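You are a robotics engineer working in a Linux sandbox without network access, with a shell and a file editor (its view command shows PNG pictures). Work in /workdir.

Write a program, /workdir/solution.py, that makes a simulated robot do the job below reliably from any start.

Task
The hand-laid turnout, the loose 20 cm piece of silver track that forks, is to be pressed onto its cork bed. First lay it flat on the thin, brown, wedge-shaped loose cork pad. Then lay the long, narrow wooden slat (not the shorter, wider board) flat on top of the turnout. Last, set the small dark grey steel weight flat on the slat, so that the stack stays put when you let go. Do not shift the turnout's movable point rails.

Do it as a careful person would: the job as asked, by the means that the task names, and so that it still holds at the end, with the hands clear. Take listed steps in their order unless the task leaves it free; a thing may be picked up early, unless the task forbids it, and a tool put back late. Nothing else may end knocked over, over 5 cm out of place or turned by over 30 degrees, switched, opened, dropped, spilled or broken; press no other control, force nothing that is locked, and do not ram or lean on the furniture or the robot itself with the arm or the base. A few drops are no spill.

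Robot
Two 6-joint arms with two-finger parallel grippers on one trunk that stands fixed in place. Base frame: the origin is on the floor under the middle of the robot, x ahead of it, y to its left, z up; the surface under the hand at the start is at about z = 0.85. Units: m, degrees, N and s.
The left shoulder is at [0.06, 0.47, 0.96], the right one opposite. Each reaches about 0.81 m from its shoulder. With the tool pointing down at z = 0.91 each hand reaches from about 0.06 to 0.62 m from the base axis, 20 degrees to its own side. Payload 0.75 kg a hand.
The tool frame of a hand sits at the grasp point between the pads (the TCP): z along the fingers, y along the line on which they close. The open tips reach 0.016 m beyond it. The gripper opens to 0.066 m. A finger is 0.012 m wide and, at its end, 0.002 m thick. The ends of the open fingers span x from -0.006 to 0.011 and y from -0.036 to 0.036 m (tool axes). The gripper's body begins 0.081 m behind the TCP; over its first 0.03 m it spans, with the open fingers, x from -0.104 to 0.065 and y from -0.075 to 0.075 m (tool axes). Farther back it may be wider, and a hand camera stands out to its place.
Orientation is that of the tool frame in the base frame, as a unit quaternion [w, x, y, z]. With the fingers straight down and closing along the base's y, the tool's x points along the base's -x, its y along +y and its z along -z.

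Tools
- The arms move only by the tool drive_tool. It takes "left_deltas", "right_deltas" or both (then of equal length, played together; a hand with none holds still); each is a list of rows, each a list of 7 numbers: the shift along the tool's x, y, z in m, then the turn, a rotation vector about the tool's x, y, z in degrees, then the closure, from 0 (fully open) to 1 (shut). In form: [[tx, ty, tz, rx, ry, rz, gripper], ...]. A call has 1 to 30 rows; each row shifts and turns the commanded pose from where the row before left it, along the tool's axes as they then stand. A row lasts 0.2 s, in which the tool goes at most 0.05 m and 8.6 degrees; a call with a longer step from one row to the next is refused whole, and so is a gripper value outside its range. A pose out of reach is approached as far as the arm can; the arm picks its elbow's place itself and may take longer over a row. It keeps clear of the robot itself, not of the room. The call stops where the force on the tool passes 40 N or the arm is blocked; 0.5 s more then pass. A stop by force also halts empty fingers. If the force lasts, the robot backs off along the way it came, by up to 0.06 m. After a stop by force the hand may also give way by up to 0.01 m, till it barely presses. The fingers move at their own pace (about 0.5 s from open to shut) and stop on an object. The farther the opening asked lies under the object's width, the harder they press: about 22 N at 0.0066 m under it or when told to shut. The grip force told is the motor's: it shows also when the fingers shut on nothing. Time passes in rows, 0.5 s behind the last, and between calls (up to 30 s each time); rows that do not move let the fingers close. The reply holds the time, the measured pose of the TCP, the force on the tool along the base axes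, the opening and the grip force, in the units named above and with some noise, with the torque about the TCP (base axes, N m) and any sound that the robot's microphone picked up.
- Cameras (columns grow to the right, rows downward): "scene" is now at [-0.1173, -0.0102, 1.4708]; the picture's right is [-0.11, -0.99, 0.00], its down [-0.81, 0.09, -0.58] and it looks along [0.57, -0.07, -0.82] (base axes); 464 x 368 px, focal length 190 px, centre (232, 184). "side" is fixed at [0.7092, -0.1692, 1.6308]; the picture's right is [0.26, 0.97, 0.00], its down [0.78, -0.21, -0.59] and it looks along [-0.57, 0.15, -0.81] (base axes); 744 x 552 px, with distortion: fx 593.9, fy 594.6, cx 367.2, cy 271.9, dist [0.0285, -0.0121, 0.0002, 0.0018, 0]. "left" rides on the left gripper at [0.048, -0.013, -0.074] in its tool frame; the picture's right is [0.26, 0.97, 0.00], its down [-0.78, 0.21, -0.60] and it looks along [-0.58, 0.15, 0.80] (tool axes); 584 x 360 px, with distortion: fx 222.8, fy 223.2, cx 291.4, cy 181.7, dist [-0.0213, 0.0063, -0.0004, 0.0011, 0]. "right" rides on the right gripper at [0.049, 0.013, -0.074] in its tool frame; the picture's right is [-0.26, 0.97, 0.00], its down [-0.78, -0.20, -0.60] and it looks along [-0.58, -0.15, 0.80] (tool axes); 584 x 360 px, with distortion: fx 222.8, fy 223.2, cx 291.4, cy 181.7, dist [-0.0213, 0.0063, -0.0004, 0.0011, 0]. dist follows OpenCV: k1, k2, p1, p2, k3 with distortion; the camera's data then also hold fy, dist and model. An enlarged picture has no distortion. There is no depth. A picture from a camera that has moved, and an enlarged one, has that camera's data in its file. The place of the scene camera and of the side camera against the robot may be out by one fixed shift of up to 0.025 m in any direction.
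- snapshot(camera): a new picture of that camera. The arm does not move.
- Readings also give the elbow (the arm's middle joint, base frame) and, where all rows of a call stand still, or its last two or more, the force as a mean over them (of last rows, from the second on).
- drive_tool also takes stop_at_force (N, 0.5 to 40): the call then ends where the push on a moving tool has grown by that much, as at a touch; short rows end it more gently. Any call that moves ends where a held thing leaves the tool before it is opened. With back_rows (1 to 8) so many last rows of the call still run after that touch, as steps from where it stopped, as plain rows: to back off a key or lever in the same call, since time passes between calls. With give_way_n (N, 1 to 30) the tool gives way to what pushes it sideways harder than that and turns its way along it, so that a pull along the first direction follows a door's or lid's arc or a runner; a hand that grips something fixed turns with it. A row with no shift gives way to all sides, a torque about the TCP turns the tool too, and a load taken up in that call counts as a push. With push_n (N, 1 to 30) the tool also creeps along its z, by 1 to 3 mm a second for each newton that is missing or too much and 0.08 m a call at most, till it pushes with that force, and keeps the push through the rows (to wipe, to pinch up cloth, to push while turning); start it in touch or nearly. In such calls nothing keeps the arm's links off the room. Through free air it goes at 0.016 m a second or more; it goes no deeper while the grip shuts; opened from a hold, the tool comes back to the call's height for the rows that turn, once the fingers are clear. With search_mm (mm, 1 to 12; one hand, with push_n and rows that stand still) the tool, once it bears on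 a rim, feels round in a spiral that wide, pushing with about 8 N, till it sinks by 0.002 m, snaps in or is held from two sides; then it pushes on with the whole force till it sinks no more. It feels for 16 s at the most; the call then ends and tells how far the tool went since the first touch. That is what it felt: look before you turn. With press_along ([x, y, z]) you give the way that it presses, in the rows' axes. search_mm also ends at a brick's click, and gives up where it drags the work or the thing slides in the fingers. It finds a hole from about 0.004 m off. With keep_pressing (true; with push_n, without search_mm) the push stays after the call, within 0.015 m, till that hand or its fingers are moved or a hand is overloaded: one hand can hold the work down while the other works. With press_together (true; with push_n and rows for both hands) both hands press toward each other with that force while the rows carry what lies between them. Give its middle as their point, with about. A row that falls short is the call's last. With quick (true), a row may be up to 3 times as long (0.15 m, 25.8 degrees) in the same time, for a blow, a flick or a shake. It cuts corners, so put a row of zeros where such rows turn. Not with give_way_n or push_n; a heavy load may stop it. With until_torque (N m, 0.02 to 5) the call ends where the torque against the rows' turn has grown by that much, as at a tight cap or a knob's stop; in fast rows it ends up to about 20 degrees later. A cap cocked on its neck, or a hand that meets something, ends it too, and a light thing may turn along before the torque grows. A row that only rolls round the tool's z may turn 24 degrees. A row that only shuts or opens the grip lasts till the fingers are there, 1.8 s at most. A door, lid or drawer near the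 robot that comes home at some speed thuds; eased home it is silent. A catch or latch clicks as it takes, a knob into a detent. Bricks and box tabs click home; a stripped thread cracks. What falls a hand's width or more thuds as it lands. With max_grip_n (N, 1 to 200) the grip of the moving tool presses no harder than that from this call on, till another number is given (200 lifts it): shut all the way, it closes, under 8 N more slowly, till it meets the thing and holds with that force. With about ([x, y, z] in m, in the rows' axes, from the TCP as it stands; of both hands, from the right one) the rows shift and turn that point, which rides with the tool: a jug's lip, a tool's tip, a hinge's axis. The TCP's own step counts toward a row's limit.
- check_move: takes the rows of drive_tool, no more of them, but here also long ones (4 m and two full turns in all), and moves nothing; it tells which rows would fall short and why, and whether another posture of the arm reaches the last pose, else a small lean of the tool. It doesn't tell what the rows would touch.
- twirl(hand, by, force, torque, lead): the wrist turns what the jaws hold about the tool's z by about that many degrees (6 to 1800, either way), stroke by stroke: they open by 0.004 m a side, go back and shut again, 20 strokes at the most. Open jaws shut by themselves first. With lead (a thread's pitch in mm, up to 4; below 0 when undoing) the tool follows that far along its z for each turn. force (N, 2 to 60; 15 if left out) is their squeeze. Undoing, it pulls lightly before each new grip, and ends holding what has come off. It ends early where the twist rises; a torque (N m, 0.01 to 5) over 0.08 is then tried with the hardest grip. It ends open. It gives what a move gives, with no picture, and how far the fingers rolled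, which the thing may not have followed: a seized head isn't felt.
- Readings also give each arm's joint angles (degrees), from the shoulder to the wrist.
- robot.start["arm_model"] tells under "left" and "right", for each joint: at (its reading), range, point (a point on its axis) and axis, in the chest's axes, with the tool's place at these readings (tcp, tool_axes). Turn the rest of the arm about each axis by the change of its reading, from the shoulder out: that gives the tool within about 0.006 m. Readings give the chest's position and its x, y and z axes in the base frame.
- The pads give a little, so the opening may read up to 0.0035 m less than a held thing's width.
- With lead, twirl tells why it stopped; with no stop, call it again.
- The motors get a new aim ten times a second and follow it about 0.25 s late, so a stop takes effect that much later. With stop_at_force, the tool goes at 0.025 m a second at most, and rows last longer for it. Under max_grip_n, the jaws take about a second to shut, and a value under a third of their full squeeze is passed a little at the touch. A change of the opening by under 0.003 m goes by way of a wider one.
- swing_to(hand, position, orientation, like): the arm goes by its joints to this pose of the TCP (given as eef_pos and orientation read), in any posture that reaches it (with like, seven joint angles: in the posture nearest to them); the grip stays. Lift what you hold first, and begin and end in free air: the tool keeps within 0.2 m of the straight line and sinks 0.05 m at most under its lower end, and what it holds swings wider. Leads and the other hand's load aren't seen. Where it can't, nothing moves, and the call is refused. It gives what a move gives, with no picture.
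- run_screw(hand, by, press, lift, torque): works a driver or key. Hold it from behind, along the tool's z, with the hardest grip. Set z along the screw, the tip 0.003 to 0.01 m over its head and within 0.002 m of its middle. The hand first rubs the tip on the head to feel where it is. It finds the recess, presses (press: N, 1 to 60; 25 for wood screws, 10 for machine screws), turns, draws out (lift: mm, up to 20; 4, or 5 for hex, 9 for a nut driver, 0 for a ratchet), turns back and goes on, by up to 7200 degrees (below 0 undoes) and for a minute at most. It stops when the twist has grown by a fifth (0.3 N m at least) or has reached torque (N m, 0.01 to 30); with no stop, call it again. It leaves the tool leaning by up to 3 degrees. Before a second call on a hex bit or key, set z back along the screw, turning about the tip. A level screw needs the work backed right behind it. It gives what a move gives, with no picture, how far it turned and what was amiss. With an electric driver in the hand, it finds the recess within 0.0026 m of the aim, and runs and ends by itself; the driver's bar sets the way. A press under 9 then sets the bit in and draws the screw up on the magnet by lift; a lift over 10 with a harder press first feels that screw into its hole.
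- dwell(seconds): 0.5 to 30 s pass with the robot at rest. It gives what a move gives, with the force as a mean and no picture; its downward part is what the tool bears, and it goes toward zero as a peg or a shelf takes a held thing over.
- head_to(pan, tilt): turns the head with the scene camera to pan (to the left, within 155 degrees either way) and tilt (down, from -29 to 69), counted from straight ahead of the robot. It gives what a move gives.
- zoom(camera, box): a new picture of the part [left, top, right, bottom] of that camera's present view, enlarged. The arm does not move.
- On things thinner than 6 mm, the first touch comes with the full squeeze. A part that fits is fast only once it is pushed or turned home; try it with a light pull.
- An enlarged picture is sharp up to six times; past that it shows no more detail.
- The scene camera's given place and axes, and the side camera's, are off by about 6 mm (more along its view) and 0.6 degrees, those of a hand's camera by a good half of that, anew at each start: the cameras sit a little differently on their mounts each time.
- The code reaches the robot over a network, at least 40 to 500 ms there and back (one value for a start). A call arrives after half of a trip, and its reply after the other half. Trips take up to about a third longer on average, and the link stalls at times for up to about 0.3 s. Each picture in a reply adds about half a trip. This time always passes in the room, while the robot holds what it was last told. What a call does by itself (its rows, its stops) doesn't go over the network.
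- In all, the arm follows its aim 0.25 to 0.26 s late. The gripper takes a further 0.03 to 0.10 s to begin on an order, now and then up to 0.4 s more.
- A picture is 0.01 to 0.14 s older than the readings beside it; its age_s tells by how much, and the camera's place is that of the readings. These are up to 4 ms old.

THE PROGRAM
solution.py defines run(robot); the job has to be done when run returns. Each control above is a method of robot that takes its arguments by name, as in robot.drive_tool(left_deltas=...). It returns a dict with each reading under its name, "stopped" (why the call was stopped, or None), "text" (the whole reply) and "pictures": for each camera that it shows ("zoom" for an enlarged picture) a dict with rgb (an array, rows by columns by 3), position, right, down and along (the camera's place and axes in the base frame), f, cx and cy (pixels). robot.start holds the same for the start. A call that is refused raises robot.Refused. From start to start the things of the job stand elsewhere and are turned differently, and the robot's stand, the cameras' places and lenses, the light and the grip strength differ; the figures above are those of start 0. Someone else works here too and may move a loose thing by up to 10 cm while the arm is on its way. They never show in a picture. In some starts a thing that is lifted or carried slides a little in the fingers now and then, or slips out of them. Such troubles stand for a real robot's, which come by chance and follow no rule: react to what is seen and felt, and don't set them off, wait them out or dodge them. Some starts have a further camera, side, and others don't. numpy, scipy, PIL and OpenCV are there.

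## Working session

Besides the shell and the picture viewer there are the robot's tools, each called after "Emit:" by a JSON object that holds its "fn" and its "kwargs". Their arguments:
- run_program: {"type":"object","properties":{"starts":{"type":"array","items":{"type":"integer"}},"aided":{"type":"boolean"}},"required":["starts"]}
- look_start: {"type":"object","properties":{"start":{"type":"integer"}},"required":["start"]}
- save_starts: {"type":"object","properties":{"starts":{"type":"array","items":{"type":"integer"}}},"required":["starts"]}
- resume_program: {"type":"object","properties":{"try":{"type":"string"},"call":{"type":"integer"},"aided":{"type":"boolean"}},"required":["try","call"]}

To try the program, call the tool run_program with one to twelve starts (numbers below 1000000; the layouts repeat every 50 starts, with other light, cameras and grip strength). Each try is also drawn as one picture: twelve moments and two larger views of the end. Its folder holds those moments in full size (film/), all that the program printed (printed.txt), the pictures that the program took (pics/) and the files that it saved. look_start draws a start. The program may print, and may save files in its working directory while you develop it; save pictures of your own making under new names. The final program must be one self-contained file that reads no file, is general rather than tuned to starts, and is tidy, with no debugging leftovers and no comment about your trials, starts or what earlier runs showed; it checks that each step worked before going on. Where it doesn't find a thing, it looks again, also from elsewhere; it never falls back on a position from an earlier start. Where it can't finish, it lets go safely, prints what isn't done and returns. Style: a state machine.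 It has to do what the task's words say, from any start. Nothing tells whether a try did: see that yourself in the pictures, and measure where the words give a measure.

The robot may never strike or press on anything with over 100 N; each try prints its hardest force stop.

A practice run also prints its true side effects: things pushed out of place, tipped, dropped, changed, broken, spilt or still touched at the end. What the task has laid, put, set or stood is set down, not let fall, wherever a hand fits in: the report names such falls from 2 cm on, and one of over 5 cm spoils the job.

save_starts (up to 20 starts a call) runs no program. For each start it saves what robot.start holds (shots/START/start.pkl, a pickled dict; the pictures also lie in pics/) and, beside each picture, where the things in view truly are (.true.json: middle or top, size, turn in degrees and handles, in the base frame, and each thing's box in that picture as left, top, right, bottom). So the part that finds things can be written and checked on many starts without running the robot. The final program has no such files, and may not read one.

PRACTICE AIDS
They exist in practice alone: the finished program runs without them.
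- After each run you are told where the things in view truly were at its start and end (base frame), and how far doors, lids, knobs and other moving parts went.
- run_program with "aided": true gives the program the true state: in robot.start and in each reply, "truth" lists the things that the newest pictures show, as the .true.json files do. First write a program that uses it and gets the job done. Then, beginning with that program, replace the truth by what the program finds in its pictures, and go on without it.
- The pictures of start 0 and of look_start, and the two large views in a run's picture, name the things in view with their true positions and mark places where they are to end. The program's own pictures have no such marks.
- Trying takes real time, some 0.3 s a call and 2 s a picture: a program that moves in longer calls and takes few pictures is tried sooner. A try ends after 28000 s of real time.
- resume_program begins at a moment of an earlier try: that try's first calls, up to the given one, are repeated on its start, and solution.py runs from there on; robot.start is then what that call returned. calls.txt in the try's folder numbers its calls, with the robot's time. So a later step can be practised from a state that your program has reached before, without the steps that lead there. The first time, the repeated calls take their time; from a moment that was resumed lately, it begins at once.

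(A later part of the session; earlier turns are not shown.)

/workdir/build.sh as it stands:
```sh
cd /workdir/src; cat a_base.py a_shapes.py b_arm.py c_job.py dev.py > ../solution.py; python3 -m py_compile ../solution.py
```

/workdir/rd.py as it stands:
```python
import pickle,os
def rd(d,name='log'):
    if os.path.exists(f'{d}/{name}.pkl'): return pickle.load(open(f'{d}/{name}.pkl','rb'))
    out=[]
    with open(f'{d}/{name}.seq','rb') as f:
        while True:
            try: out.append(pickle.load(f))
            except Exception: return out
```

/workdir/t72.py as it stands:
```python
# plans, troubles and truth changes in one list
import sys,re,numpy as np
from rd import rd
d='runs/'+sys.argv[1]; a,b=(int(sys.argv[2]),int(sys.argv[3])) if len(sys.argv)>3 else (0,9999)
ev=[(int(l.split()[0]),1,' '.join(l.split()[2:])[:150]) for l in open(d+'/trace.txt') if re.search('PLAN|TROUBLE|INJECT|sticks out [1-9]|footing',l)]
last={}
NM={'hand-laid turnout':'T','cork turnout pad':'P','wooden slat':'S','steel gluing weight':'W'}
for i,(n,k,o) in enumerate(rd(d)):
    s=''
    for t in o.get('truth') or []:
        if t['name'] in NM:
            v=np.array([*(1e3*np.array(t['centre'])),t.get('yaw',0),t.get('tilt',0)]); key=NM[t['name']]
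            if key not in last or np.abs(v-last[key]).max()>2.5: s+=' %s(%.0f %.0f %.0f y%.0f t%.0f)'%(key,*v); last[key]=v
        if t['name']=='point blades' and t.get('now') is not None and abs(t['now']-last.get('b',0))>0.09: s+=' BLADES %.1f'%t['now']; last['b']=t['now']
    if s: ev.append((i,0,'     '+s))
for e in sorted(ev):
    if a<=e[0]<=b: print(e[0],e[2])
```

```bash
cd /workdir; python3 t73.py 026 | cut -c1-150
```

```text
== 026_start55
   8 T r -0.037 p0 seat c0.2 lv00 >>T2 -24 3 5
   46 T r -0.047 p0 spot c20.6 lv00 tilt11
   76 T r -0.037 p0 seat c0.2 !the turnout is not where it was
   85 T r -0.037 p0 seat c2.7 lv00 >>T1 4 6 10
   121 T r 0.072 p0 spot c41.8 lv00
   158 T r -0.037 p0 seat c2.5 lv00 P moved 2/1
   229 S r 0.0 p0 seat c0.4 lv00 >>S1 8 -4 -12
   266 S r 0.0 p0 spot c8.4 lv36 ! arm: stopped in row 11 (right hand): slip
   287 S r 0.0 p0 seat c1.0 lv00 !t arm: stopped in row 6 (right hand): slip
   308 S r 0.0 p-8 seat c1.6 lv00 >>S3 -12 10 4 tilt15
   338 S r -0.03 p0 spot c148.4 lv60 !t arm: stopped in row 8 (right hand): slip tilt15
   369 S r 0.0 p-8 slide c41.1 slid [ 2.89 -2.1 -0.13] S moved 19/0
   395 S r 0.0 p-8 seat c1.2 lv00 >>S2 20 37 4
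   427 S r -0.05 p0 spot c37.3 lv00
== 026_start61
   8 T r -0.037 p0 seat c0.3 lv00 >>T2 -29 7 -10
   36 T r -0.037 p0 spot c10.7 lv00
   68 T r -0.037 p0 seat c0.2 lv00 >>T3 3 16 -10
   98 T r 0.072 p0 spot c36.7 lv00
   131 T r -0.037 p0 seat c0.3 lv00 !t arm: stopped in row 6 (right hand): slip
   156 T r 0.082 p0 spot c40.3 lv00
   220 S l 0.0 p0 spot c8.7 lv00 !t arm: stopped in row 13 (left hand): slip
   247 S l 0.0 p0 spot c9.3 lv00
   272 S r 0.0 p0 seat c0.2 lv00 >>S1 -3 -4 -12
   298 S r -0.015 p0 spot c10.7 lv06
   325 S r 0.0 p0 seat c0.2 lv00 >>S3 0 30 -6
   356 S r -0.05 p0 spot c101.3 lv03
   395 S r 0.0 p0 seat c0.2 lv00 !t arm: stopped in row 7 (right hand): slip
   418 S r 0.0 p0 spot c16.3 lv63
   447 S r 0.0 p0 seat c0.2 lv00 >>S3 -17 31 3
   498 S r 0.03 p0 spot c148.4 lv06
== 026_start68
   8 T r -0.037 p0 seat c0.5 lv00 >>T2 -22 7 -4 tilt7
   38 T r 0.082 p0 spot c41.4 lv00
   73 T r -0.037 p0 seat c0.1 lv00 !t arm: stopped in row 8 (right hand): slip
   99 T r 0.072 p0 spot c39.7 lv00
   125 T r -0.037 p0 seat c1.6 lv00 >>T3 10 -24 -7
   155 T r 0.072 p0 spot c42.0 lv00
   228 S l 0.0 p0 spot c8.4 lv00 !ft arm: stopped in row 6 (left hand): slip
   252 S l 0.0 p8 spot c9.3 lv00
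   281 S r 0.0 p0 seat c0.1 lv00 >>S1 6 4 30
   314 S r 0.0 p0 spot c8.2 lv36
   343 S r 0.0 p0 seat c0.0 lv00 >>S3 -20 -26 9
   391 S r 0.05 p0 spot c164.2 lv60
   423 S r 0.0 p0 seat c0.0 lv00 >>S3 -19 9 -1 tilt13
   474 S r 0.05 p0 spot c164.1 lv06 tilt13
   545 W l 0.0 p0 spot c8.4 lv00 !t arm: stopped in row 10 (left hand): slip
   569 W r 0.0 p16 seat c4.3 lv00 ! arm: stopped in row 11 (right hand): slip
   591 W r 0.0 p0 seat c0.3 lv00 ! arm: stopped in row 13 (right hand): slip
   613 W r 0.0 p-8 seat c1.0 lv00
== 026_start69
   8 T r -0.037 p0 seat c1.0 lv00 >>T2 -39 -6 11
   41 T r -0.037 p0 spot c8.5 lv00 tilt12 BLADES 0.0..0.1..0.1 @59
   72 T r -0.037 p0 seat c0.2 lv00 >>T3 18 -27 2
   104 T r 0.072 p0 spot c28.8 lv00 !t arm: stopped in row 4 (right hand): slip BLADES 0.1..0.2..0.1 @122
   128 T r 0.072 p0 spot c27.6 lv00 !t arm: stopped in row 1 (right hand): slip BLADES 0.1..1.2..1.0 @150
   159 T r -0.047 p0 spot c24.2 lv00 P moved 3/0
   258 S r 0.0 p0 seat c0.3 lv00 >>S1 2 4 -22
   289 S r -0.015 p0 spot c10.7 lv66 !t arm: stopped in row 6 (right hand): slip
   308 S r -0.015 p-8 spot c11.7 lv66
   335 S r 0.0 p0 seat c0.3 lv00 >>S3 -18 -11 -4 tilt15
   374 S r -0.03 p0 spot c148.6 lv06 tilt15
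   409 S r 0.0 p0 seat c0.3 lv00 >>S2 -0 -36 -4
   437 S r 0.0 p0 slide c40.1 slid [2.94 0.24 0.32] S moved 14/0
   459 S r 0.0 p0 seat c0.6 lv00
   488 W l 0.0 p8 spot c9.5 lv00 !t arm: stopped in row 12 (left hand): slip
   511 W l 0.0 p0 spot c8.4 lv00
== 026_start73
   8 T r -0.037 p0 seat c1.4 lv00 >>T2 -25 -6 -1
   40 T r -0.047 p0 spot c21.1 lv00
   80 T r -0.037 p0 seat c0.0 lv00 >>T3 -17 -31 8
   113 T r -0.037 p0 spot c10.7 lv00
   205 S r 0.0 p0 seat c0.0 lv00 >>S1 2 2 -7
   238 S r 0.0 p0 spot c8.1 lv63
   265 S r 0.0 p0 seat c0.0 lv00 >>S3 13 -21 -5 tilt12
   302 S r 0.0 p0 spot c139.2 lv06 tilt12
   336 S r 0.0 p0 seat c0.0 lv00 >>S2 17 -37 -4
   375 S r 0.0 p0 slide c40.3 slid [ 2.11 -1.64 0.71]
   394 S r 0.0 p0 slide c40.3 slid [ 1.97 -1.64 0.39] S moved 7/0
   410 S r -0.05 p0 seat c25.5 lv00
== 026_start76
   8 T r -0.037 p0 seat c0.2 !the turnout is not where it was P moved 6/-7
   17 T r -0.037 p0 spot c10.5 lv00
   55 T r -0.037 p0 seat c2.3 lv00 >>T2 -23 -2 -8
   90 T r -0.047 p0 spot c21.1 lv00 tilt10
   120 T r -0.037 p0 seat c2.3 lv00 >>T1 2 6 20
   148 T r 0.072 p0 spot c40.7 lv00
   233 S r 0.0 p0 seat c0.6 lv00 ! arm: stopped in row 18 (right hand): slip
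   258 S r 0.0 p0 seat c0.3 lv00 >>S1 4 5 13
   289 S r -0.015 p0 spot c10.7 lv60
   318 S r 0.0 p0 seat c0.3 lv00 >>S3 -5 25 7
   346 S r -0.015 p0 spot c141.8 lv60 BLADES 0.0..1.2..1.2 @368
   388 S r 0.0 p0 seat c0.2 lv00 >>S1 11 6 22
   420 S r 0.0 p8 spot c9.5 lv36
== 026_start78
   8 T r -0.037 p0 seat c1.6 lv00 !t arm: stopped in row 8 (right hand): slip
   30 T r -0.037 p0 seat c1.7 lv00 >>T2 -30 5 8 tilt7
   61 T r 0.082 p0 spot c38.2 lv00
   94 T r -0.037 p0 seat c1.1 lv00 >>T1 15 6 7
   128 T r 0.072 p0 spot c33.8 lv00
   163 T r -0.037 p0 seat c1.1 lv00 P moved 2/0
   226 S r 0.0 p0 seat c0.2 lv00 !t arm: stopped in row 8 (right hand): slip
   248 S r 0.0 p0 seat c0.8 lv00 >>S1 -15 1 8
   283 S r 0.0 p0 spot c9.2 lv36
   309 S r 0.0 p0 seat c0.9 lv00 >>S3 -3 -13 -6
   343 S r 0.015 p0 spot c141.9 lv60 tilt13
   379 S r 0.0 p0 seat c0.8 lv00 >>S3 -2 -17 -6 tilt14
   418 S r 0.03 p0 spot c148.6 lv60 tilt14
== 026_start79
   8 T r -0.037 p0 seat c0.4 lv00 >>T2 -24 -3 9
   43 T r -0.047 p0 spot c30.9 !the turnout is not where it was
   49 T r -0.047 p0 spot c32.8 lv00
   75 T r -0.037 p0 seat c0.3 lv00 >>T3 13 24 2 P moved 3/1
   108 T r 0.072 p0 spot c39.3 lv00 !t arm: stopped in row 4 (right hand): slip
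   129 T r 0.072 p0 spot c41.1 lv00 !t arm: stopped in row 1 (right hand): slip BLADES 0.0..1.3..1.3 @153
   158 T r 0.072 p0 spot c39.8 lv00
   247 S r 0.0 p0 seat c0.3 lv00 >>S1 -5 4 21
   275 S r 0.015 p0 spot c10.8 lv06
   302 S r 0.0 p0 seat c0.4 lv00 >>S3 -2 -16 -4 tilt15
   336 S r -0.015 p0 spot c142.0 lv06 T moved 2/0 tilt15
   366 S r 0.0 p0 seat c0.3 lv00 >>S2 -18 -37 -4
   398 S r 0.0 p0 slide c40.0 slid [0.2 2.46 1.11] S moved 15/0
   416 S r 0.0 p0 seat c0.5 lv00
```

```bash
cd /workdir; for a in "69 104 160" "79 108 158" "76 346 380"; do set -- $a; echo == $1; python3 t72.py 026_start$1 $2 $3 | cut -c1-120; awk -v a=$2 -v b=$3 '$1>=a && $1<=b' runs/026_start$1/trace.txt | grep -E "rub|pinch|squeeze|grasped|confirm" | cut -c1-90; done
```

```text
== 69
104 PLAN turnout right offset 0.072 flip 180 pitch 0 spot [ 0.35 -0.23 0.85] -75 cost 28.8
109 footing [0. 0. 0.] [0. 0.]
121       T(371 -212 853 y-159 t91)
122       BLADES 0.2
123       T(368 -213 852 y-162 t91) BLADES 0.1
123 TROUBLE right arm: stopped in row 4 (right hand): the held thing left the tool; the commanded pose is now the measur
128 PLAN turnout right offset 0.072 flip 0 pitch 0 spot [ 0.35 -0.23 0.85] -75 cost 27.6
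134 footing [ 0. 0. -0.] [0. 0.]
150       BLADES 0.2
151       BLADES 0.5
152       T(368 -214 873 y-161 t92) BLADES 1.2
154       T(365 -213 852 y-165 t91) BLADES 1.0
154 TROUBLE right arm: stopped in row 1 (right hand): the held thing left the tool; the commanded pose is now the measur
159 PLAN turnout right offset -0.047 flip 180 pitch 0 spot [ 0.34 -0.23 0.85] -75 cost 24.2
106 211.5    confirm turnout [-4.12  0.08 -0.68] score 0.78 share 1.00
108 215.6    confirm turnout [-4.95  0.23 -0.51] score 0.70 share 1.00
114 224.3    rub 0.0 0.3
116 227.0    rub 0.2 0.2
118 229.7    rub 1.6 0.8
119 235.4    pinch 7 37.9 6.7
120 236.4    pinch 7 37.6 5.9
121 237.9    pinch 11 34.1 9.0
122 239.1    squeeze 33.4 30.0
122 239.1    grasped [ 0.89 -0.24 -0.13] [ 0.14 -0.22 -0.  ]
130 255.5    confirm turnout [-1.05  0.3  -0.68] score 0.81 share 0.48
132 259.6    confirm turnout [ 0.98 -0.6   1.4 ] score 0.75 share 0.48
138 269.6    rub 0.1 0.4
140 271.8    rub 0.6 0.1
142 274.5    rub 0.0 -0.4
144 278.2    rub 0.5 0.4
146 280.6    rub 2.8 1.0
147 286.4    pinch 7 42.0 6.2
148 287.4    pinch 7 42.0 5.9
149 288.9    pinch 11 36.9 6.5
150 289.9    pinch 16 33.6 15.1
151 290.9    squeeze 33.0 31.0
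151 290.9    grasped [ 0.23 -0.   -0.28] [ 0.23 -0.27  0.27]
== 79
108 PLAN turnout right offset 0.072 flip 0 pitch 0 spot [ 0.3 -0.08 0.85] -15 cost 39.3
114 footing [ 0. 0. -0.] [0. 0.]
124       T(255 -115 854 y-92 t90)
124 TROUBLE right arm: stopped in row 4 (right hand): the held thing left the tool; the commanded pose is now the measur
129 PLAN turnout right offset 0.072 flip 180 pitch 0 spot [ 0.3 -0.08 0.85] 0 cost 41.1
134 footing [ 0. 0. -0.] [0. 0.]
151       T(255 -115 877 y-92 t90)
153       T(257 -113 854 y-83 t89) BLADES 1.3
153 TROUBLE right arm: stopped in row 1 (right hand): the held thing left the tool; the commanded pose is now the measur
158 PLAN turnout right offset 0.072 flip 0 pitch 0 spot [ 0.3 -0.08 0.85] 0 cost 39.8
110 192.5    confirm turnout [-1.8   0.08 -0.08] score 0.77 share 0.48
112 195.9    confirm turnout [-1.2  -0.37  0.21] score 0.72 share 0.45
117 202.6    rub 0.1 0.2
119 204.9    rub 0.9 0.3
121 207.7    rub 2.3 0.9
122 211.1    pinch 7 34.3 6.0
123 211.9    squeeze 33.4 32.0
123 211.9    grasped [-0.06 -1.35  0.58] [-0.2   0.08  0.06]
131 230.3    confirm turnout [-1.5  -0.    0.34] score 0.80 share 0.88
133 233.8    confirm turnout [-3.15  0.07  0.51] score 0.75 share 0.88
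138 241.1    rub 0.0 0.3
140 243.4    rub 0.1 -0.9
142 245.7    rub 0.0 -0.2
144 249.1    rub 0.5 -0.2
146 252.4    rub 0.1 -0.1
147 258.0    pinch 7 39.2 4.2
148 258.7    pinch 7 39.2 4.5
149 260.0    pinch 11 35.0 6.9
150 260.8    squeeze 33.2 32.5
150 260.8    grasped [-0.32  1.57  0.16] [ 0.18 -0.24  0.18]
== 76
346 PLAN slat right offset -0.015 flip 180 pitch 0 spot [ 0.42 -0.11 0.85] 165 cost 141.8
351 footing [ 9.93 0. -0. ] [6. 0.]
368       S(416 -147 854 y160 t6) BLADES 1.2
370       S(415 -146 878 y160 t6)
372       S(417 -100 882 y164 t4)
373       S(416 -101 865 y164 t4)
375       S(416 -101 857 y164 t4)
378       S(418 -100 854 y164 t4)
348 626.2    confirm slat [1.42 0.45 0.36] score 0.89 share 0.67
350 630.4    confirm slat [0.07 1.43 0.36] score 0.87 share 0.66
355 638.4    rub 0.0 -0.2
357 640.5    rub 0.0 -0.1
359 643.3    rub 0.1 -0.4
361 645.9    rub 0.0 0.1
363 648.6    rub 0.0 -0.1
365 651.4    rub 0.1 -0.8
367 654.4    rub 0.1 -0.6
368 656.0    pinch 7 31.7 5.8
369 656.9    squeeze 31.0 32.2
369 656.9    grasped [ 1.23  1.33 -0.82] [ 0.55 -0.44 -0.04]
```

```bash
cd /workdir; cat src/x_drop.py; diff <(tail -n 45 runs/022_start53/solution.py) <(cat src/x_drop.py) | head -70
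```

```text
# fault injection (development only): lets the load fall at awkward places
_travel = Job.travel
STATE = {}
def travel(self, hand):
    arm, shape = self.grip.arm, self.grip.shape
    if not STATE:
        STATE['rng'] = rng = np.random.default_rng(int(abs(self.robot.start['left_eef_pos'][0]) * 1e4) + int(abs(self.robot.start['right_eef_pos'][1]) * 1e4))
        STATE['todo'] = list(TODO[rng.integers(len(TODO))])
    rng, todo = STATE['rng'], STATE['todo']
    target = None
    if shape is SLAT and 'A' in todo and WEIGHT in self.scene.places:
        here = arm.hand @ self.held
        w = self.scene.places[WEIGHT]
        cand = [level_pose(*w[:2, 3], BENCH_Z, yaw_of(here) + a) @ pose((x, 0, 0)) for a in (-40, -20, 0, 20, 40) for x in rng.uniform(-0.08, 0.08, 6)]
        cand = [c for c in cand if arm.stretch(carry(c @ inverse(self.held), (0, 0, -HAND_LENGTH)) @ (1, 1j, 0), 1.11) < 0.575 and abs(arm.twist(c @ inverse(self.held))) < 150]
        if cand:
            todo.remove('A'); target = cand[rng.integers(len(cand))]
    key = {TURNOUT: 'B', SLAT: 'C', WEIGHT: 'D'}[shape]
    if target is None and self.purpose == 'seat' and key in todo and np.linalg.norm(gap(hand, self.hand_at_goal())[0]) < 0.001:
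        todo.remove(key)
        side = np.sign((inverse(self.goal) @ arm.hand @ self.held)[1, 3])
        lo, hi = {'B': (0.01, 0.03), 'C': (0.01, 0.038), 'D': (0.012, 0.03)}[key]
        target = self.goal @ level_pose(rng.uniform(-0.015, 0.015), side * rng.uniform(lo, hi), 0, rng.uniform(-8, 8))
    if target is None:
        return _travel(self, hand)
    _travel(self, target @ inverse(self.held))
    note('INJECT drop', shape.name, (inverse(self.goal) @ arm.hand @ self.held)[:3, 3] * 1e3)
    arm.set_opening(self.grip.width + 0.014)
    self.held = None
    raise Trouble('INJECT')
Job.travel = travel
TODO = ['ADD', 'DDD']
1,12d0
<         s._r = robot; s.start = robot.start; s.Refused = robot.Refused; s.keep('start', {}, robot.start)
<     def keep(s, *item):
<         with open('log.seq', 'ab') as f: pickle.dump(item, f)
<     def __getattr__(s, name):
<         def call(**k):
<             o = getattr(s._r, name)(**k); s.keep(name, k, o); CLOCK[:] = CLOCK[0] + 1, o.get('t', CLOCK[1]); return o
<         return call
< def run(robot):
<     try:
<         Job(Recorder(robot)).run()
<     except Exception:
<         traceback.print_exc(); note(traceback.format_exc())
```

```bash
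cd /workdir; sed -i "s/^TODO = .*/TODO = ['DD']/" src/x_drop.py; sh build.sh; cat src/x_drop.py >> solution.py; python3 -m py_compile solution.py
```

```text
(no output)
```

Emit:
{"fn": "run_program", "kwargs": {"starts": [53,59,64,72,66,73], "aided": true}}

```text
start 53: the program ran to its end; ended at 768 s after 518 calls; force stops 0; side effects: none; picture: runs/027_start53/film.png
truly, at the start (base frame, m): hand-laid turnout middle [0.309, 0.04, 0.851], turned -90.0 degrees; cork turnout pad middle [0.302, -0.117, 0.851], turned 75.0 degrees; wooden slat middle [0.477, 0.077, 0.852], turned 104.0 degrees; steel gluing weight middle [0.215, 0.106, 0.86], turned 127.0 degrees; point blades middle [0.276, 0.048, 0.852], turned to 0.0 degrees (shut 0.0, open 1.0); basswood tie board middle [0.472, -0.28, 0.851], turned -90.0 degrees; throw bar middle [0.223, 0.052, 0.851], slid to 0.0 (shut 0.0, open 0.002); tie stub middle [0.535, 0.174, 0.851], turned -40.0 degrees; needle file middle [0.579, 0.012, 0.851], turned -55.0 degrees; art brush middle [0.34, -0.435, 0.855], turned -2.0 degrees; glue spreader middle [0.56, 0.18, 0.852], turned -90.0 degrees; sanding block middle [0.485, 0.375, 0.865], turned -86.0 degrees; scrap of sandpaper middle [0.57, 0.126, 0.852]; tie stain jar lid middle [0.34, -0.51, 0.895], turned -90.0 degrees; tie stain jar middle [0.34, -0.51, 0.874], turned -90.0 degrees; black plastic chip middle [0.677, 0.002, 0.851], turned -90.0 degrees
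truly, at the end (base frame, m): hand-laid turnout middle [0.311, -0.119, 0.854], turned -10.0 degrees; cork turnout pad middle [0.3, -0.117, 0.851], turned 74.0 degrees; wooden slat middle [0.306, -0.115, 0.858], turned 75.0 degrees; steel gluing weight middle [0.31, -0.115, 0.87], turned 77.0 degrees; tie stain jar lid middle [0.34, -0.51, 0.895], turned -90.0 degrees; art brush middle [0.34, -0.435, 0.855], turned -2.0 degrees; tie stain jar middle [0.34, -0.51, 0.874], turned -90.0 degrees; throw bar middle [0.286, -0.201, 0.854], slid to 0.0 (shut 0.0, open 0.002); teaspoon middle [0.24, -0.55, 0.857], turned -85.0 degrees; sanding block middle [0.485, 0.375, 0.865], turned -86.0 degrees; point blades middle [0.298, -0.15, 0.855], turned to 0.0 degrees (shut 0.0, open 1.0); tumbler middle [0.44, -0.55, 0.896], turned -90.0 degrees; basswood tie board middle [0.472, -0.28, 0.851], turned -90.0 degrees; paper cup middle [0.34, -0.64, 0.906], turned -90.0 degrees; sponge middle [0.54, -0.48, 0.866]; track cleaning block middle [0.565, 0.38, 0.859], turned -82.0 degrees
truly, parts that move: point blades turns from 0 (shut) to 1 (open) degrees: 0 at the start, 0 to 0 on the way, 0 at the end; throw bar slides from 0 (shut) to 2 (open) mm: 0 at the start, 0 to 0 on the way, 0 at the end; nippers handle turns from 0 (shut) to 56 (open) degrees: -0 at the start, -0 to -0 on the way, -0 at the end
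transport: INJECT
grasp: the weight is not properly between the fingers
approach: the weight is not where it was
grasp: the weight is not properly between the fingers
transport: INJECT
grasp: the weight is not properly between the fingers
Done: turnout on the cork pad, slat on the turnout, weight on the slat.

start 59: the program ran to its end; ended at 855 s after 532 calls; force stops 0; side effects: none; picture: runs/027_start59/film.png
truly, at the start (base frame, m): hand-laid turnout middle [0.359, -0.06, 0.851], turned -90.0 degrees; cork turnout pad middle [0.437, -0.16, 0.851], turned 76.0 degrees; wooden slat middle [0.427, 0.237, 0.852], turned -102.0 degrees; steel gluing weight middle [0.3, 0.151, 0.86], turned 91.0 degrees; point blades middle [0.326, -0.052, 0.852], turned to 0.0 degrees (shut 0.0, open 1.0); sanding block middle [0.535, 0.275, 0.865], turned -86.0 degrees; needle file middle [0.629, -0.089, 0.851], turned -55.0 degrees; dried glue flake middle [0.626, -0.116, 0.85], turned -90.0 degrees; tie stub middle [0.585, 0.074, 0.851], turned -40.0 degrees; scrap of sandpaper middle [0.62, 0.026, 0.852]; glue spreader middle [0.61, 0.08, 0.852], turned -90.0 degrees; basswood tie board middle [0.522, -0.38, 0.851], turned -90.0 degrees; track cleaning block middle [0.615, 0.28, 0.859], turned -82.0 degrees; white styrene chip middle [0.712, -0.053, 0.851], turned -90.0 degrees; black plastic chip middle [0.727, -0.098, 0.851], turned -90.0 degrees; spool of solder middle [0.598, 0.38, 0.866], turned -90.0 degrees
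truly, at the end (base frame, m): hand-laid turnout middle [0.456, -0.165, 0.854], turned -6.0 degrees; cork turnout pad middle [0.439, -0.161, 0.851], turned 77.0 degrees; wooden slat middle [0.449, -0.164, 0.858], turned -99.0 degrees; steel gluing weight middle [0.449, -0.164, 0.87], turned 81.0 degrees; art brush middle [0.39, -0.535, 0.855], turned -2.0 degrees; tie stain jar lid middle [0.39, -0.61, 0.895], turned -90.0 degrees; point blades middle [0.444, -0.197, 0.855], turned to 0.0 degrees (shut 0.0, open 1.0); tie stain jar middle [0.39, -0.61, 0.874], turned -90.0 degrees; basswood tie board middle [0.522, -0.38, 0.851], turned -90.0 degrees; sanding block middle [0.535, 0.275, 0.865], turned -86.0 degrees; pencil middle [0.515, 0.5, 0.854], turned -87.0 degrees; teaspoon middle [0.29, -0.65, 0.857], turned -85.0 degrees; spool of solder middle [0.598, 0.38, 0.866], turned -90.0 degrees; tumbler middle [0.49, -0.65, 0.896], turned -90.0 degrees; paper cup middle [0.39, -0.74, 0.906], turned -90.0 degrees; track cleaning block middle [0.615, 0.28, 0.859], turned -82.0 degrees
truly, parts that move: point blades turns from 0 (shut) to 1 (open) degrees: 0 at the start, 0 to 0 on the way, 0 at the end; throw bar slides from 0 (shut) to 2 (open) mm: 0 at the start, 0 to 0 on the way, 0 at the end; nippers handle turns from 0 (shut) to 56 (open) degrees: -0 at the start, -0 to -0 on the way, -0 at the end
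transport: INJECT
grasp: the weight is not properly between the fingers
transport: INJECT
grasp: the weight is not properly between the fingers
Done: turnout on the cork pad, slat on the turnout, weight on the slat.

start 64: the program ran to its end; ended at 589 s after 393 calls; force stops 0; side effects: none; picture: runs/027_start64/film.png
truly, at the start (base frame, m): hand-laid turnout middle [0.309, -0.01, 0.851], turned -90.0 degrees; cork turnout pad middle [0.346, -0.197, 0.851], turned 81.0 degrees; wooden slat middle [0.399, 0.184, 0.852], turned 26.0 degrees; steel gluing weight middle [0.24, 0.153, 0.86], turned 171.0 degrees; point blades middle [0.276, -0.002, 0.852], turned to 0.0 degrees (shut 0.0, open 1.0); throw bar middle [0.223, 0.001, 0.851], slid to 0.0 (shut 0.0, open 0.002); tie stub middle [0.535, 0.124, 0.851], turned -40.0 degrees; sanding block middle [0.485, 0.325, 0.865], turned -86.0 degrees; glue spreader middle [0.56, 0.13, 0.852], turned -90.0 degrees; scrap of sandpaper middle [0.57, 0.076, 0.852]; track cleaning block middle [0.565, 0.33, 0.859], turned -82.0 degrees; needle file middle [0.579, -0.039, 0.851], turned -55.0 degrees; basswood tie board middle [0.472, -0.33, 0.851], turned -90.0 degrees; nippers handle middle [0.674, 0.17, 0.857], turned to -0.0 degrees (shut 0.0, open 56.0); spool of solder middle [0.548, 0.43, 0.866], turned -90.0 degrees; yellow foam shim middle [0.671, 0.009, 0.851], turned -90.0 degrees
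truly, at the end (base frame, m): hand-laid turnout middle [0.364, -0.195, 0.854], turned 2.0 degrees; cork turnout pad middle [0.345, -0.197, 0.851], turned 82.0 degrees; wooden slat middle [0.355, -0.195, 0.858], turned -92.0 degrees; steel gluing weight middle [0.355, -0.195, 0.87], turned 89.0 degrees; throw bar middle [0.354, -0.281, 0.854], slid to 0.0005 (shut 0.0, open 0.002); tie stain jar lid middle [0.34, -0.56, 0.895], turned -90.0 degrees; art brush middle [0.34, -0.485, 0.855], turned -2.0 degrees; point blades middle [0.356, -0.229, 0.855], turned to 0.4 degrees (shut 0.0, open 1.0); tie stain jar middle [0.34, -0.56, 0.874], turned -90.0 degrees; basswood tie board middle [0.472, -0.33, 0.851], turned -90.0 degrees; sanding block middle [0.485, 0.325, 0.865], turned -86.0 degrees; teaspoon middle [0.24, -0.6, 0.857], turned -85.0 degrees; tumbler middle [0.44, -0.6, 0.896], turned -90.0 degrees; pencil middle [0.465, 0.55, 0.854], turned -87.0 degrees; paper cup middle [0.34, -0.69, 0.906], turned -90.0 degrees; spool of solder middle [0.548, 0.43, 0.866], turned -90.0 degrees
truly, parts that move: point blades turns from 0 (shut) to 1 (open) degrees: 0 at the start, 0 to 0.4 on the way, 0.4 at the end; throw bar slides from 0 (shut) to 2 (open) mm: 0 at the start, 0 to 0.7 on the way, 0.5 at the end; nippers handle turns from 0 (shut) to 56 (open) degrees: -0 at the start, -0 to -0 on the way, -0 at the end
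transport: INJECT
grasp: the weight is not properly between the fingers
transport: INJECT
grasp: the weight is not properly between the fingers
Done: turnout on the cork pad, slat on the turnout, weight on the slat.

start 72: the program ran to its end; ended at 749 s after 509 calls; force stops 0; side effects: none; picture: runs/027_start72/film.png
truly, at the start (base frame, m): hand-laid turnout middle [0.309, 0.04, 0.851], turned -90.0 degrees; cork turnout pad middle [0.27, -0.063, 0.851], turned -134.0 degrees; wooden slat middle [0.352, 0.28, 0.852], turned 81.0 degrees; steel gluing weight middle [0.386, 0.107, 0.86], turned -16.0 degrees; point blades middle [0.276, 0.048, 0.852], turned to 0.0 degrees (shut 0.0, open 1.0); sanding block middle [0.485, 0.375, 0.865], turned -86.0 degrees; throw bar middle [0.223, 0.052, 0.851], slid to 0.0 (shut 0.0, open 0.002); track cleaning block middle [0.565, 0.38, 0.859], turned -82.0 degrees; spool of solder middle [0.548, 0.48, 0.866], turned -90.0 degrees; glue spreader middle [0.56, 0.18, 0.852], turned -90.0 degrees; pencil middle [0.465, 0.6, 0.854], turned -87.0 degrees; needle file middle [0.579, 0.012, 0.851], turned -55.0 degrees; basswood tie board middle [0.472, -0.28, 0.851], turned -90.0 degrees; scrap of sandpaper middle [0.57, 0.126, 0.852]; nippers handle middle [0.674, 0.22, 0.857], turned to -0.0 degrees (shut 0.0, open 56.0); strip of plastic ties middle [0.733, 0.205, 0.851], turned -87.0 degrees
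truly, at the end (base frame, m): hand-laid turnout middle [0.259, -0.056, 0.854], turned 144.0 degrees; cork turnout pad middle [0.271, -0.062, 0.851], turned -134.0 degrees; wooden slat middle [0.266, -0.06, 0.858], turned 51.0 degrees; steel gluing weight middle [0.266, -0.06, 0.87], turned -129.0 degrees; tie stain jar lid middle [0.34, -0.51, 0.895], turned -90.0 degrees; art brush middle [0.34, -0.435, 0.855], turned -2.0 degrees; tie stain jar middle [0.34, -0.51, 0.874], turned -90.0 degrees; teaspoon middle [0.24, -0.55, 0.857], turned -85.0 degrees; sanding block middle [0.485, 0.375, 0.865], turned -86.0 degrees; tumbler middle [0.44, -0.55, 0.896], turned -90.0 degrees; basswood tie board middle [0.472, -0.28, 0.851], turned -90.0 degrees; paper cup middle [0.34, -0.64, 0.906], turned -90.0 degrees; sponge middle [0.54, -0.48, 0.866]; track cleaning block middle [0.565, 0.38, 0.859], turned -82.0 degrees; spool of solder middle [0.548, 0.48, 0.866], turned -90.0 degrees; pencil middle [0.465, 0.6, 0.854], turned -87.0 degrees
truly, parts that move: point blades turns from 0 (shut) to 1 (open) degrees: 0 at the start, 0 to 0 on the way, 0 at the end; throw bar slides from 0 (shut) to 2 (open) mm: 0 at the start, 0 to 0 on the way, 0 at the end; nippers handle turns from 0 (shut) to 56 (open) degrees: -0 at the start, -0 to -0 on the way, -0 at the end
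transport: INJECT
transport: right arm: stopped in row 9 (right hand): the held thing left the tool; the commanded pose is now the measured one
transport: INJECT
grasp: the slat is not properly between the fingers
grasp: the slat is not properly between the fingers
grasp: the weight is not properly between the fingers
Done: turnout on the cork pad, slat on the turnout, weight on the slat.

start 66: the program ran to its end; ended at 1303 s after 594 calls; force stops 0; side effects: none; picture: runs/027_start66/film.png
truly, at the start (base frame, m): hand-laid turnout middle [0.409, 0.04, 0.851], turned -90.0 degrees; cork turnout pad middle [0.366, -0.172, 0.851], turned 40.0 degrees; wooden slat middle [0.462, 0.261, 0.852], turned -163.0 degrees; steel gluing weight middle [0.486, 0.162, 0.86], turned -79.0 degrees; point blades middle [0.376, 0.048, 0.852], turned to 0.0 degrees (shut 0.0, open 1.0); throw bar middle [0.323, 0.051, 0.851], slid to 0.0 (shut 0.0, open 0.002); tie stub middle [0.635, 0.174, 0.851], turned -40.0 degrees; sanding block middle [0.585, 0.375, 0.865], turned -86.0 degrees; glue spreader middle [0.66, 0.18, 0.852], turned -90.0 degrees; scrap of sandpaper middle [0.67, 0.126, 0.852]; track cleaning block middle [0.665, 0.38, 0.859], turned -82.0 degrees; needle file middle [0.679, 0.011, 0.851], turned -55.0 degrees; basswood tie board middle [0.572, -0.28, 0.851], turned -90.0 degrees; nippers handle middle [0.774, 0.22, 0.857], turned to -0.0 degrees (shut 0.0, open 56.0); spool of solder middle [0.648, 0.48, 0.866], turned -90.0 degrees; art brush middle [0.44, -0.435, 0.855], turned -2.0 degrees
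truly, at the end (base frame, m): hand-laid turnout middle [0.373, -0.18, 0.854], turned -43.0 degrees; cork turnout pad middle [0.366, -0.172, 0.851], turned 40.0 degrees; wooden slat middle [0.378, -0.187, 0.87], turned 45.0 degrees; steel gluing weight middle [0.396, -0.199, 0.86], turned -149.0 degrees; throw bar middle [0.307, -0.235, 0.854], slid to 0.0 (shut 0.0, open 0.002); tie stain jar lid middle [0.44, -0.51, 0.895], turned -90.0 degrees; point blades middle [0.345, -0.199, 0.855], turned to 0.0 degrees (shut 0.0, open 1.0); art brush middle [0.44, -0.435, 0.855], turned -2.0 degrees; tie stain jar middle [0.44, -0.51, 0.874], turned -90.0 degrees; teaspoon middle [0.34, -0.55, 0.857], turned -85.0 degrees; paper cup middle [0.44, -0.64, 0.906], turned -90.0 degrees; tumbler middle [0.54, -0.55, 0.896], turned -90.0 degrees; basswood tie board middle [0.572, -0.28, 0.851], turned -90.0 degrees; sanding block middle [0.585, 0.375, 0.865], turned -86.0 degrees
truly, parts that move: point blades turns from 0 (shut) to 1 (open) degrees: 0 at the start, 0 to 0 on the way, 0 at the end; throw bar slides from 0 (shut) to 2 (open) mm: 0 at the start, 0 to 0 on the way, 0 at the end; nippers handle turns from 0 (shut) to 56 (open) degrees: -0 at the start, -0 to -0 on the way, -0 at the end
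transport: INJECT
grasp: the weight is not properly between the fingers
transport: INJECT
look_around: not found: slat
look_around: not found: slat
look_around: not found: slat
look_around: not found: slat
look_around: not found: slat
look_around: not found: slat
look_around: not found: slat
look_around: not found: slat
look_around: not found: slat
look_around: not found: slat
look_around: not found: slat
look_around: not found: slat
look_around: not found: slat
look_around: not found: slat
Not done: the slat is not seen lying on the turnout.
Not done: the weight is not seen lying on the slat.

start 73: the program ran to its end; ended at 1020 s after 589 calls; force stops 0; side effects: none; picture: runs/027_start73/film.png
truly, at the start (base frame, m): hand-laid turnout middle [0.359, -0.01, 0.851], turned -90.0 degrees; cork turnout pad middle [0.429, -0.158, 0.851], turned -157.0 degrees; wooden slat middle [0.519, 0.098, 0.852], turned -98.0 degrees; steel gluing weight middle [0.37, 0.111, 0.86], turned 91.0 degrees; point blades middle [0.326, -0.002, 0.852], turned to 0.0 degrees (shut 0.0, open 1.0); throw bar middle [0.273, 0.002, 0.851], slid to 0.0 (shut 0.0, open 0.002); sanding block middle [0.535, 0.325, 0.865], turned -86.0 degrees; basswood tie board middle [0.522, -0.33, 0.851], turned -90.0 degrees; tie stub middle [0.585, 0.124, 0.851], turned -40.0 degrees; dried glue flake middle [0.626, -0.066, 0.85], turned -90.0 degrees; needle file middle [0.629, -0.038, 0.851], turned -55.0 degrees; glue spreader middle [0.61, 0.13, 0.852], turned -90.0 degrees; scrap of sandpaper middle [0.62, 0.076, 0.852]; track cleaning block middle [0.615, 0.33, 0.859], turned -82.0 degrees; art brush middle [0.39, -0.485, 0.855], turned -2.0 degrees; white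 styrene chip middle [0.712, -0.003, 0.851], turned -90.0 degrees
truly, at the end (base frame, m): hand-laid turnout middle [0.428, -0.146, 0.854], turned 123.0 degrees; cork turnout pad middle [0.435, -0.154, 0.851], turned -153.0 degrees; wooden slat middle [0.433, -0.151, 0.858], turned -149.0 degrees; steel gluing weight middle [0.435, -0.151, 0.87], turned 30.0 degrees; tie stain jar lid middle [0.39, -0.56, 0.895], turned -90.0 degrees; art brush middle [0.39, -0.485, 0.855], turned -2.0 degrees; tie stain jar middle [0.39, -0.56, 0.874], turned -90.0 degrees; teaspoon middle [0.29, -0.6, 0.857], turned -85.0 degrees; basswood tie board middle [0.522, -0.33, 0.851], turned -90.0 degrees; sanding block middle [0.535, 0.325, 0.865], turned -86.0 degrees; tumbler middle [0.49, -0.6, 0.896], turned -90.0 degrees; point blades middle [0.461, -0.135, 0.855], turned to 0.4 degrees (shut 0.0, open 1.0); paper cup middle [0.39, -0.69, 0.906], turned -90.0 degrees; pencil middle [0.515, 0.55, 0.854], turned -87.0 degrees; spool of solder middle [0.598, 0.43, 0.866], turned -90.0 degrees; track cleaning block middle [0.615, 0.33, 0.859], turned -82.0 degrees
truly, parts that move: point blades turns from 0 (shut) to 1 (open) degrees: 0 at the start, 0 to 0.4 on the way, 0.4 at the end; throw bar slides from 0 (shut) to 2 (open) mm: 0 at the start, 0 to 0.6 on the way, 0.6 at the end; nippers handle turns from 0 (shut) to 56 (open) degrees: -0 at the start, -0 to -0 on the way, -0 at the end
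approach: the turnout is not where it was
transport: INJECT
grasp: the weight is not properly between the fingers
transport: INJECT
Done: turnout on the cork pad, slat on the turnout, weight on the slat.
```

```bash
cd /workdir; python3 t73.py 027 | cut -c1-170; python3 sm.py 027 | cut -c1-150
```

```text
== 027_start53
   151 W r 0.0 p0 seat c0.1 lv00 >>drop weight [14.99 18.06 23.37] >>INJECT !INJECT T moved 7/-6 S moved 4/-10
   178 S r 0.015 p0 spot c10.3 lv60
   247 T r -0.037 p0 seat c0.1 lv00 P moved 2/0
   318 W r 0.0 p-8 seat c5.6 lv00 !weight is not properly between the fingers S moved 2/-2
   340 W r 0.0 p24 spot c22.4 !the weight is not where it was
   349 W r 0.0 p8 seat c10.7 lv00 !weight is not properly between the fingers S moved 2/-1
   372 W r 0.0 p-24 spot c24.6 lv00 tilt42
   405 W r 0.0 p0 seat c7.6 lv00 >>drop weight [-5.17 14.58 21.68] >>INJECT !INJECT S moved 1/-2
   433 W r 0.0 p0 seat c11.2 lv00 !weight is not properly between the fingers
   454 W r 0.0 p-24 spot c27.5 lv00 tilt43
== 027_start59
   143 W r 0.0 p0 seat c0.1 lv00 >>drop weight [ 0.83 17.22 22.35] >>INJECT !INJECT P moved 2/1 T moved 12/-3 S moved 17/-1
   168 S r 0.015 p0 spot c141.6 lv60 tilt10
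   301 W r 0.0 p-8 seat c5.6 lv00 !weight is not properly between the fingers
   323 W r 0.0 p24 spot c21.3 lv00 tilt43
   358 W r 0.0 p0 seat c4.2 lv00 >>drop weight [-5.28 18.71 22.97] >>INJECT !INJECT T moved 8/0 S moved 4/6
   386 W r 0.0 p8 spot c18.9 lv00 !weight is not properly between the fingers
   409 S r 0.015 p0 spot c10.5 lv66
== 027_start64
   131 W r 0.0 p0 seat c0.1 lv00 >>drop weight [13.36 13.49 24.74] >>INJECT !INJECT S moved 1/2
   158 W r 0.0 p-8 spot c80.1 lv03 !weight is not properly between the fingers T moved 2/-1 S moved 3/-2
   182 W r 0.0 p24 spot c21.3 lv00 tilt42
   213 W r 0.0 p0 seat c4.2 lv00 >>drop weight [-9.33 21.23 24.83] >>INJECT !INJECT T moved 5/5 S moved 4/11 BLADES 0.0..0.4..0.4 @234
   239 W r 0.0 p8 spot c84.8 lv03 !weight is not properly between the fingers
   262 W r 0.0 p24 spot c24.5 lv00 tilt43
   291 S r 0.015 p0 spot c201.7 lv63 P moved 3/1 T moved 2/1 tilt7
== 027_start66
   180 W r 0.0 p0 seat c0.1 lv00 >>drop weight [-4.68 14.49 24.79] >>INJECT !INJECT
   208 W r 0.0 p-8 seat c5.8 lv00 !weight is not properly between the fingers
   232 W r 0.0 p24 spot c21.7 lv00 tilt42
   260 W r 0.0 p0 seat c3.4 lv00 >>drop weight [-6.71 27.8 22.79] >>INJECT !INJECT !not found: slat !not found: slat !not found: slat !not found: slat !not found: slat !n
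== 027_start72
   67 W l 0.0 p8 seat c2.5 lv00 >>drop weight [-2.27 26.59 21.57] >>INJECT !INJECT S moved 48/15 tilt10
   93 W r 0.0 p0 spot c440.7 lv06 !t arm: stopped in row 9 (right hand): slip tilt10
   120 W r 0.0 p-8 spot c101.8 lv40 tilt9
   226 W r 0.0 p-8 seat c2.6 lv00 >>drop weight [-12.37 -19.51 23.04] >>INJECT !INJECT T moved 8/-8 S moved 3/-7
   254 S r -0.015 p0 spot c10.3 lv63 !e slat is not properly between the fingers tilt9
   272 S r -0.015 p-8 spot c12.8 lv63 !e slat is not properly between the fingers tilt9
   291 S r -0.015 p8 spot c14.3 lv63 P moved 3/-1 T moved 2/-1 tilt9
   351 T l -0.037 p0 seat c0.6 lv00 P moved 2/0
   419 W r 0.0 p8 seat c4.0 lv00 !weight is not properly between the fingers
   442 W l 0.0 p24 spot c22.6 lv00 tilt43
== 027_start73
   8 T r -0.037 p0 seat c1.4 !the turnout is not where it was P moved 5/0
   17 T r -0.037 p0 spot c10.9 lv00
   166 W r 0.0 p0 seat c0.1 lv00 >>drop weight [12.85 16.74 21.59] >>INJECT !INJECT T moved 4/-10 S moved 2/-9
   192 S r 0.0 p0 spot c8.1 lv63
   312 W r 0.0 p-8 seat c6.7 lv00 !weight is not properly between the fingers
   335 W r 0.0 p24 spot c21.5 lv00 tilt43
   366 W r 0.0 p0 seat c3.4 lv00 >>drop weight [-0.75 22.09 21.93] >>INJECT !INJECT T moved 47/-35 S moved 66/-39
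   394 W r 0.0 p8 spot c444.7 lv60
   426 S r 0.0 p0 spot c11.4 lv00 P moved 10/4 T moved 7/5 tilt7 BLADES -0.0..0.4..0.4 @437
027_start53 calls 519 carries 17 T(0 -0.1 -1 z854) S(3 -1.5 -2 z858) W(1 -3.9 2 z870) padmove 2 blades 0.0/0.0 | 173 INJECT; 335 the weight is not pro
027_start59 calls 533 carries 17 T(-1 -6.4 0 z854) S(-0 -0.2 0 z858) W(0 -0.0 0 z870) padmove 2 blades 0.0/0.0 | 163 INJECT; 318 the weight is not pro
027_start64 calls 394 carries 13 T(3 -7.8 3 z854) S(-0 1.8 -1 z858) W(0 -0.0 1 z870) padmove 1 blades 0.4/0.4 | 153 INJECT; 177 the weight is not prop
027_start66 calls 595 carries 9 T(-1 0.4 0 z854) S(-1 -15.8 1 z870) W(4 -21.2 -14 z860) padmove 0 blades 0.0/0.0 | 203 INJECT; 227 the weight is not p
027_start72 calls 510 carries 17 T(3 -2.0 1 z854) S(-1 0.7 0 z858) W(0 0.0 0 z870) padmove 1 blades 0.0/0.0 | 88 INJECT; 115 right arm: stopped in row
027_start73 calls 590 carries 20 T(2 0.6 -1 z854) S(-2 -0.4 1 z858) W(-2 1.0 -1 z870) padmove 7 blades 0.4/0.4 | 12 the turnout is not where it was; 1
```

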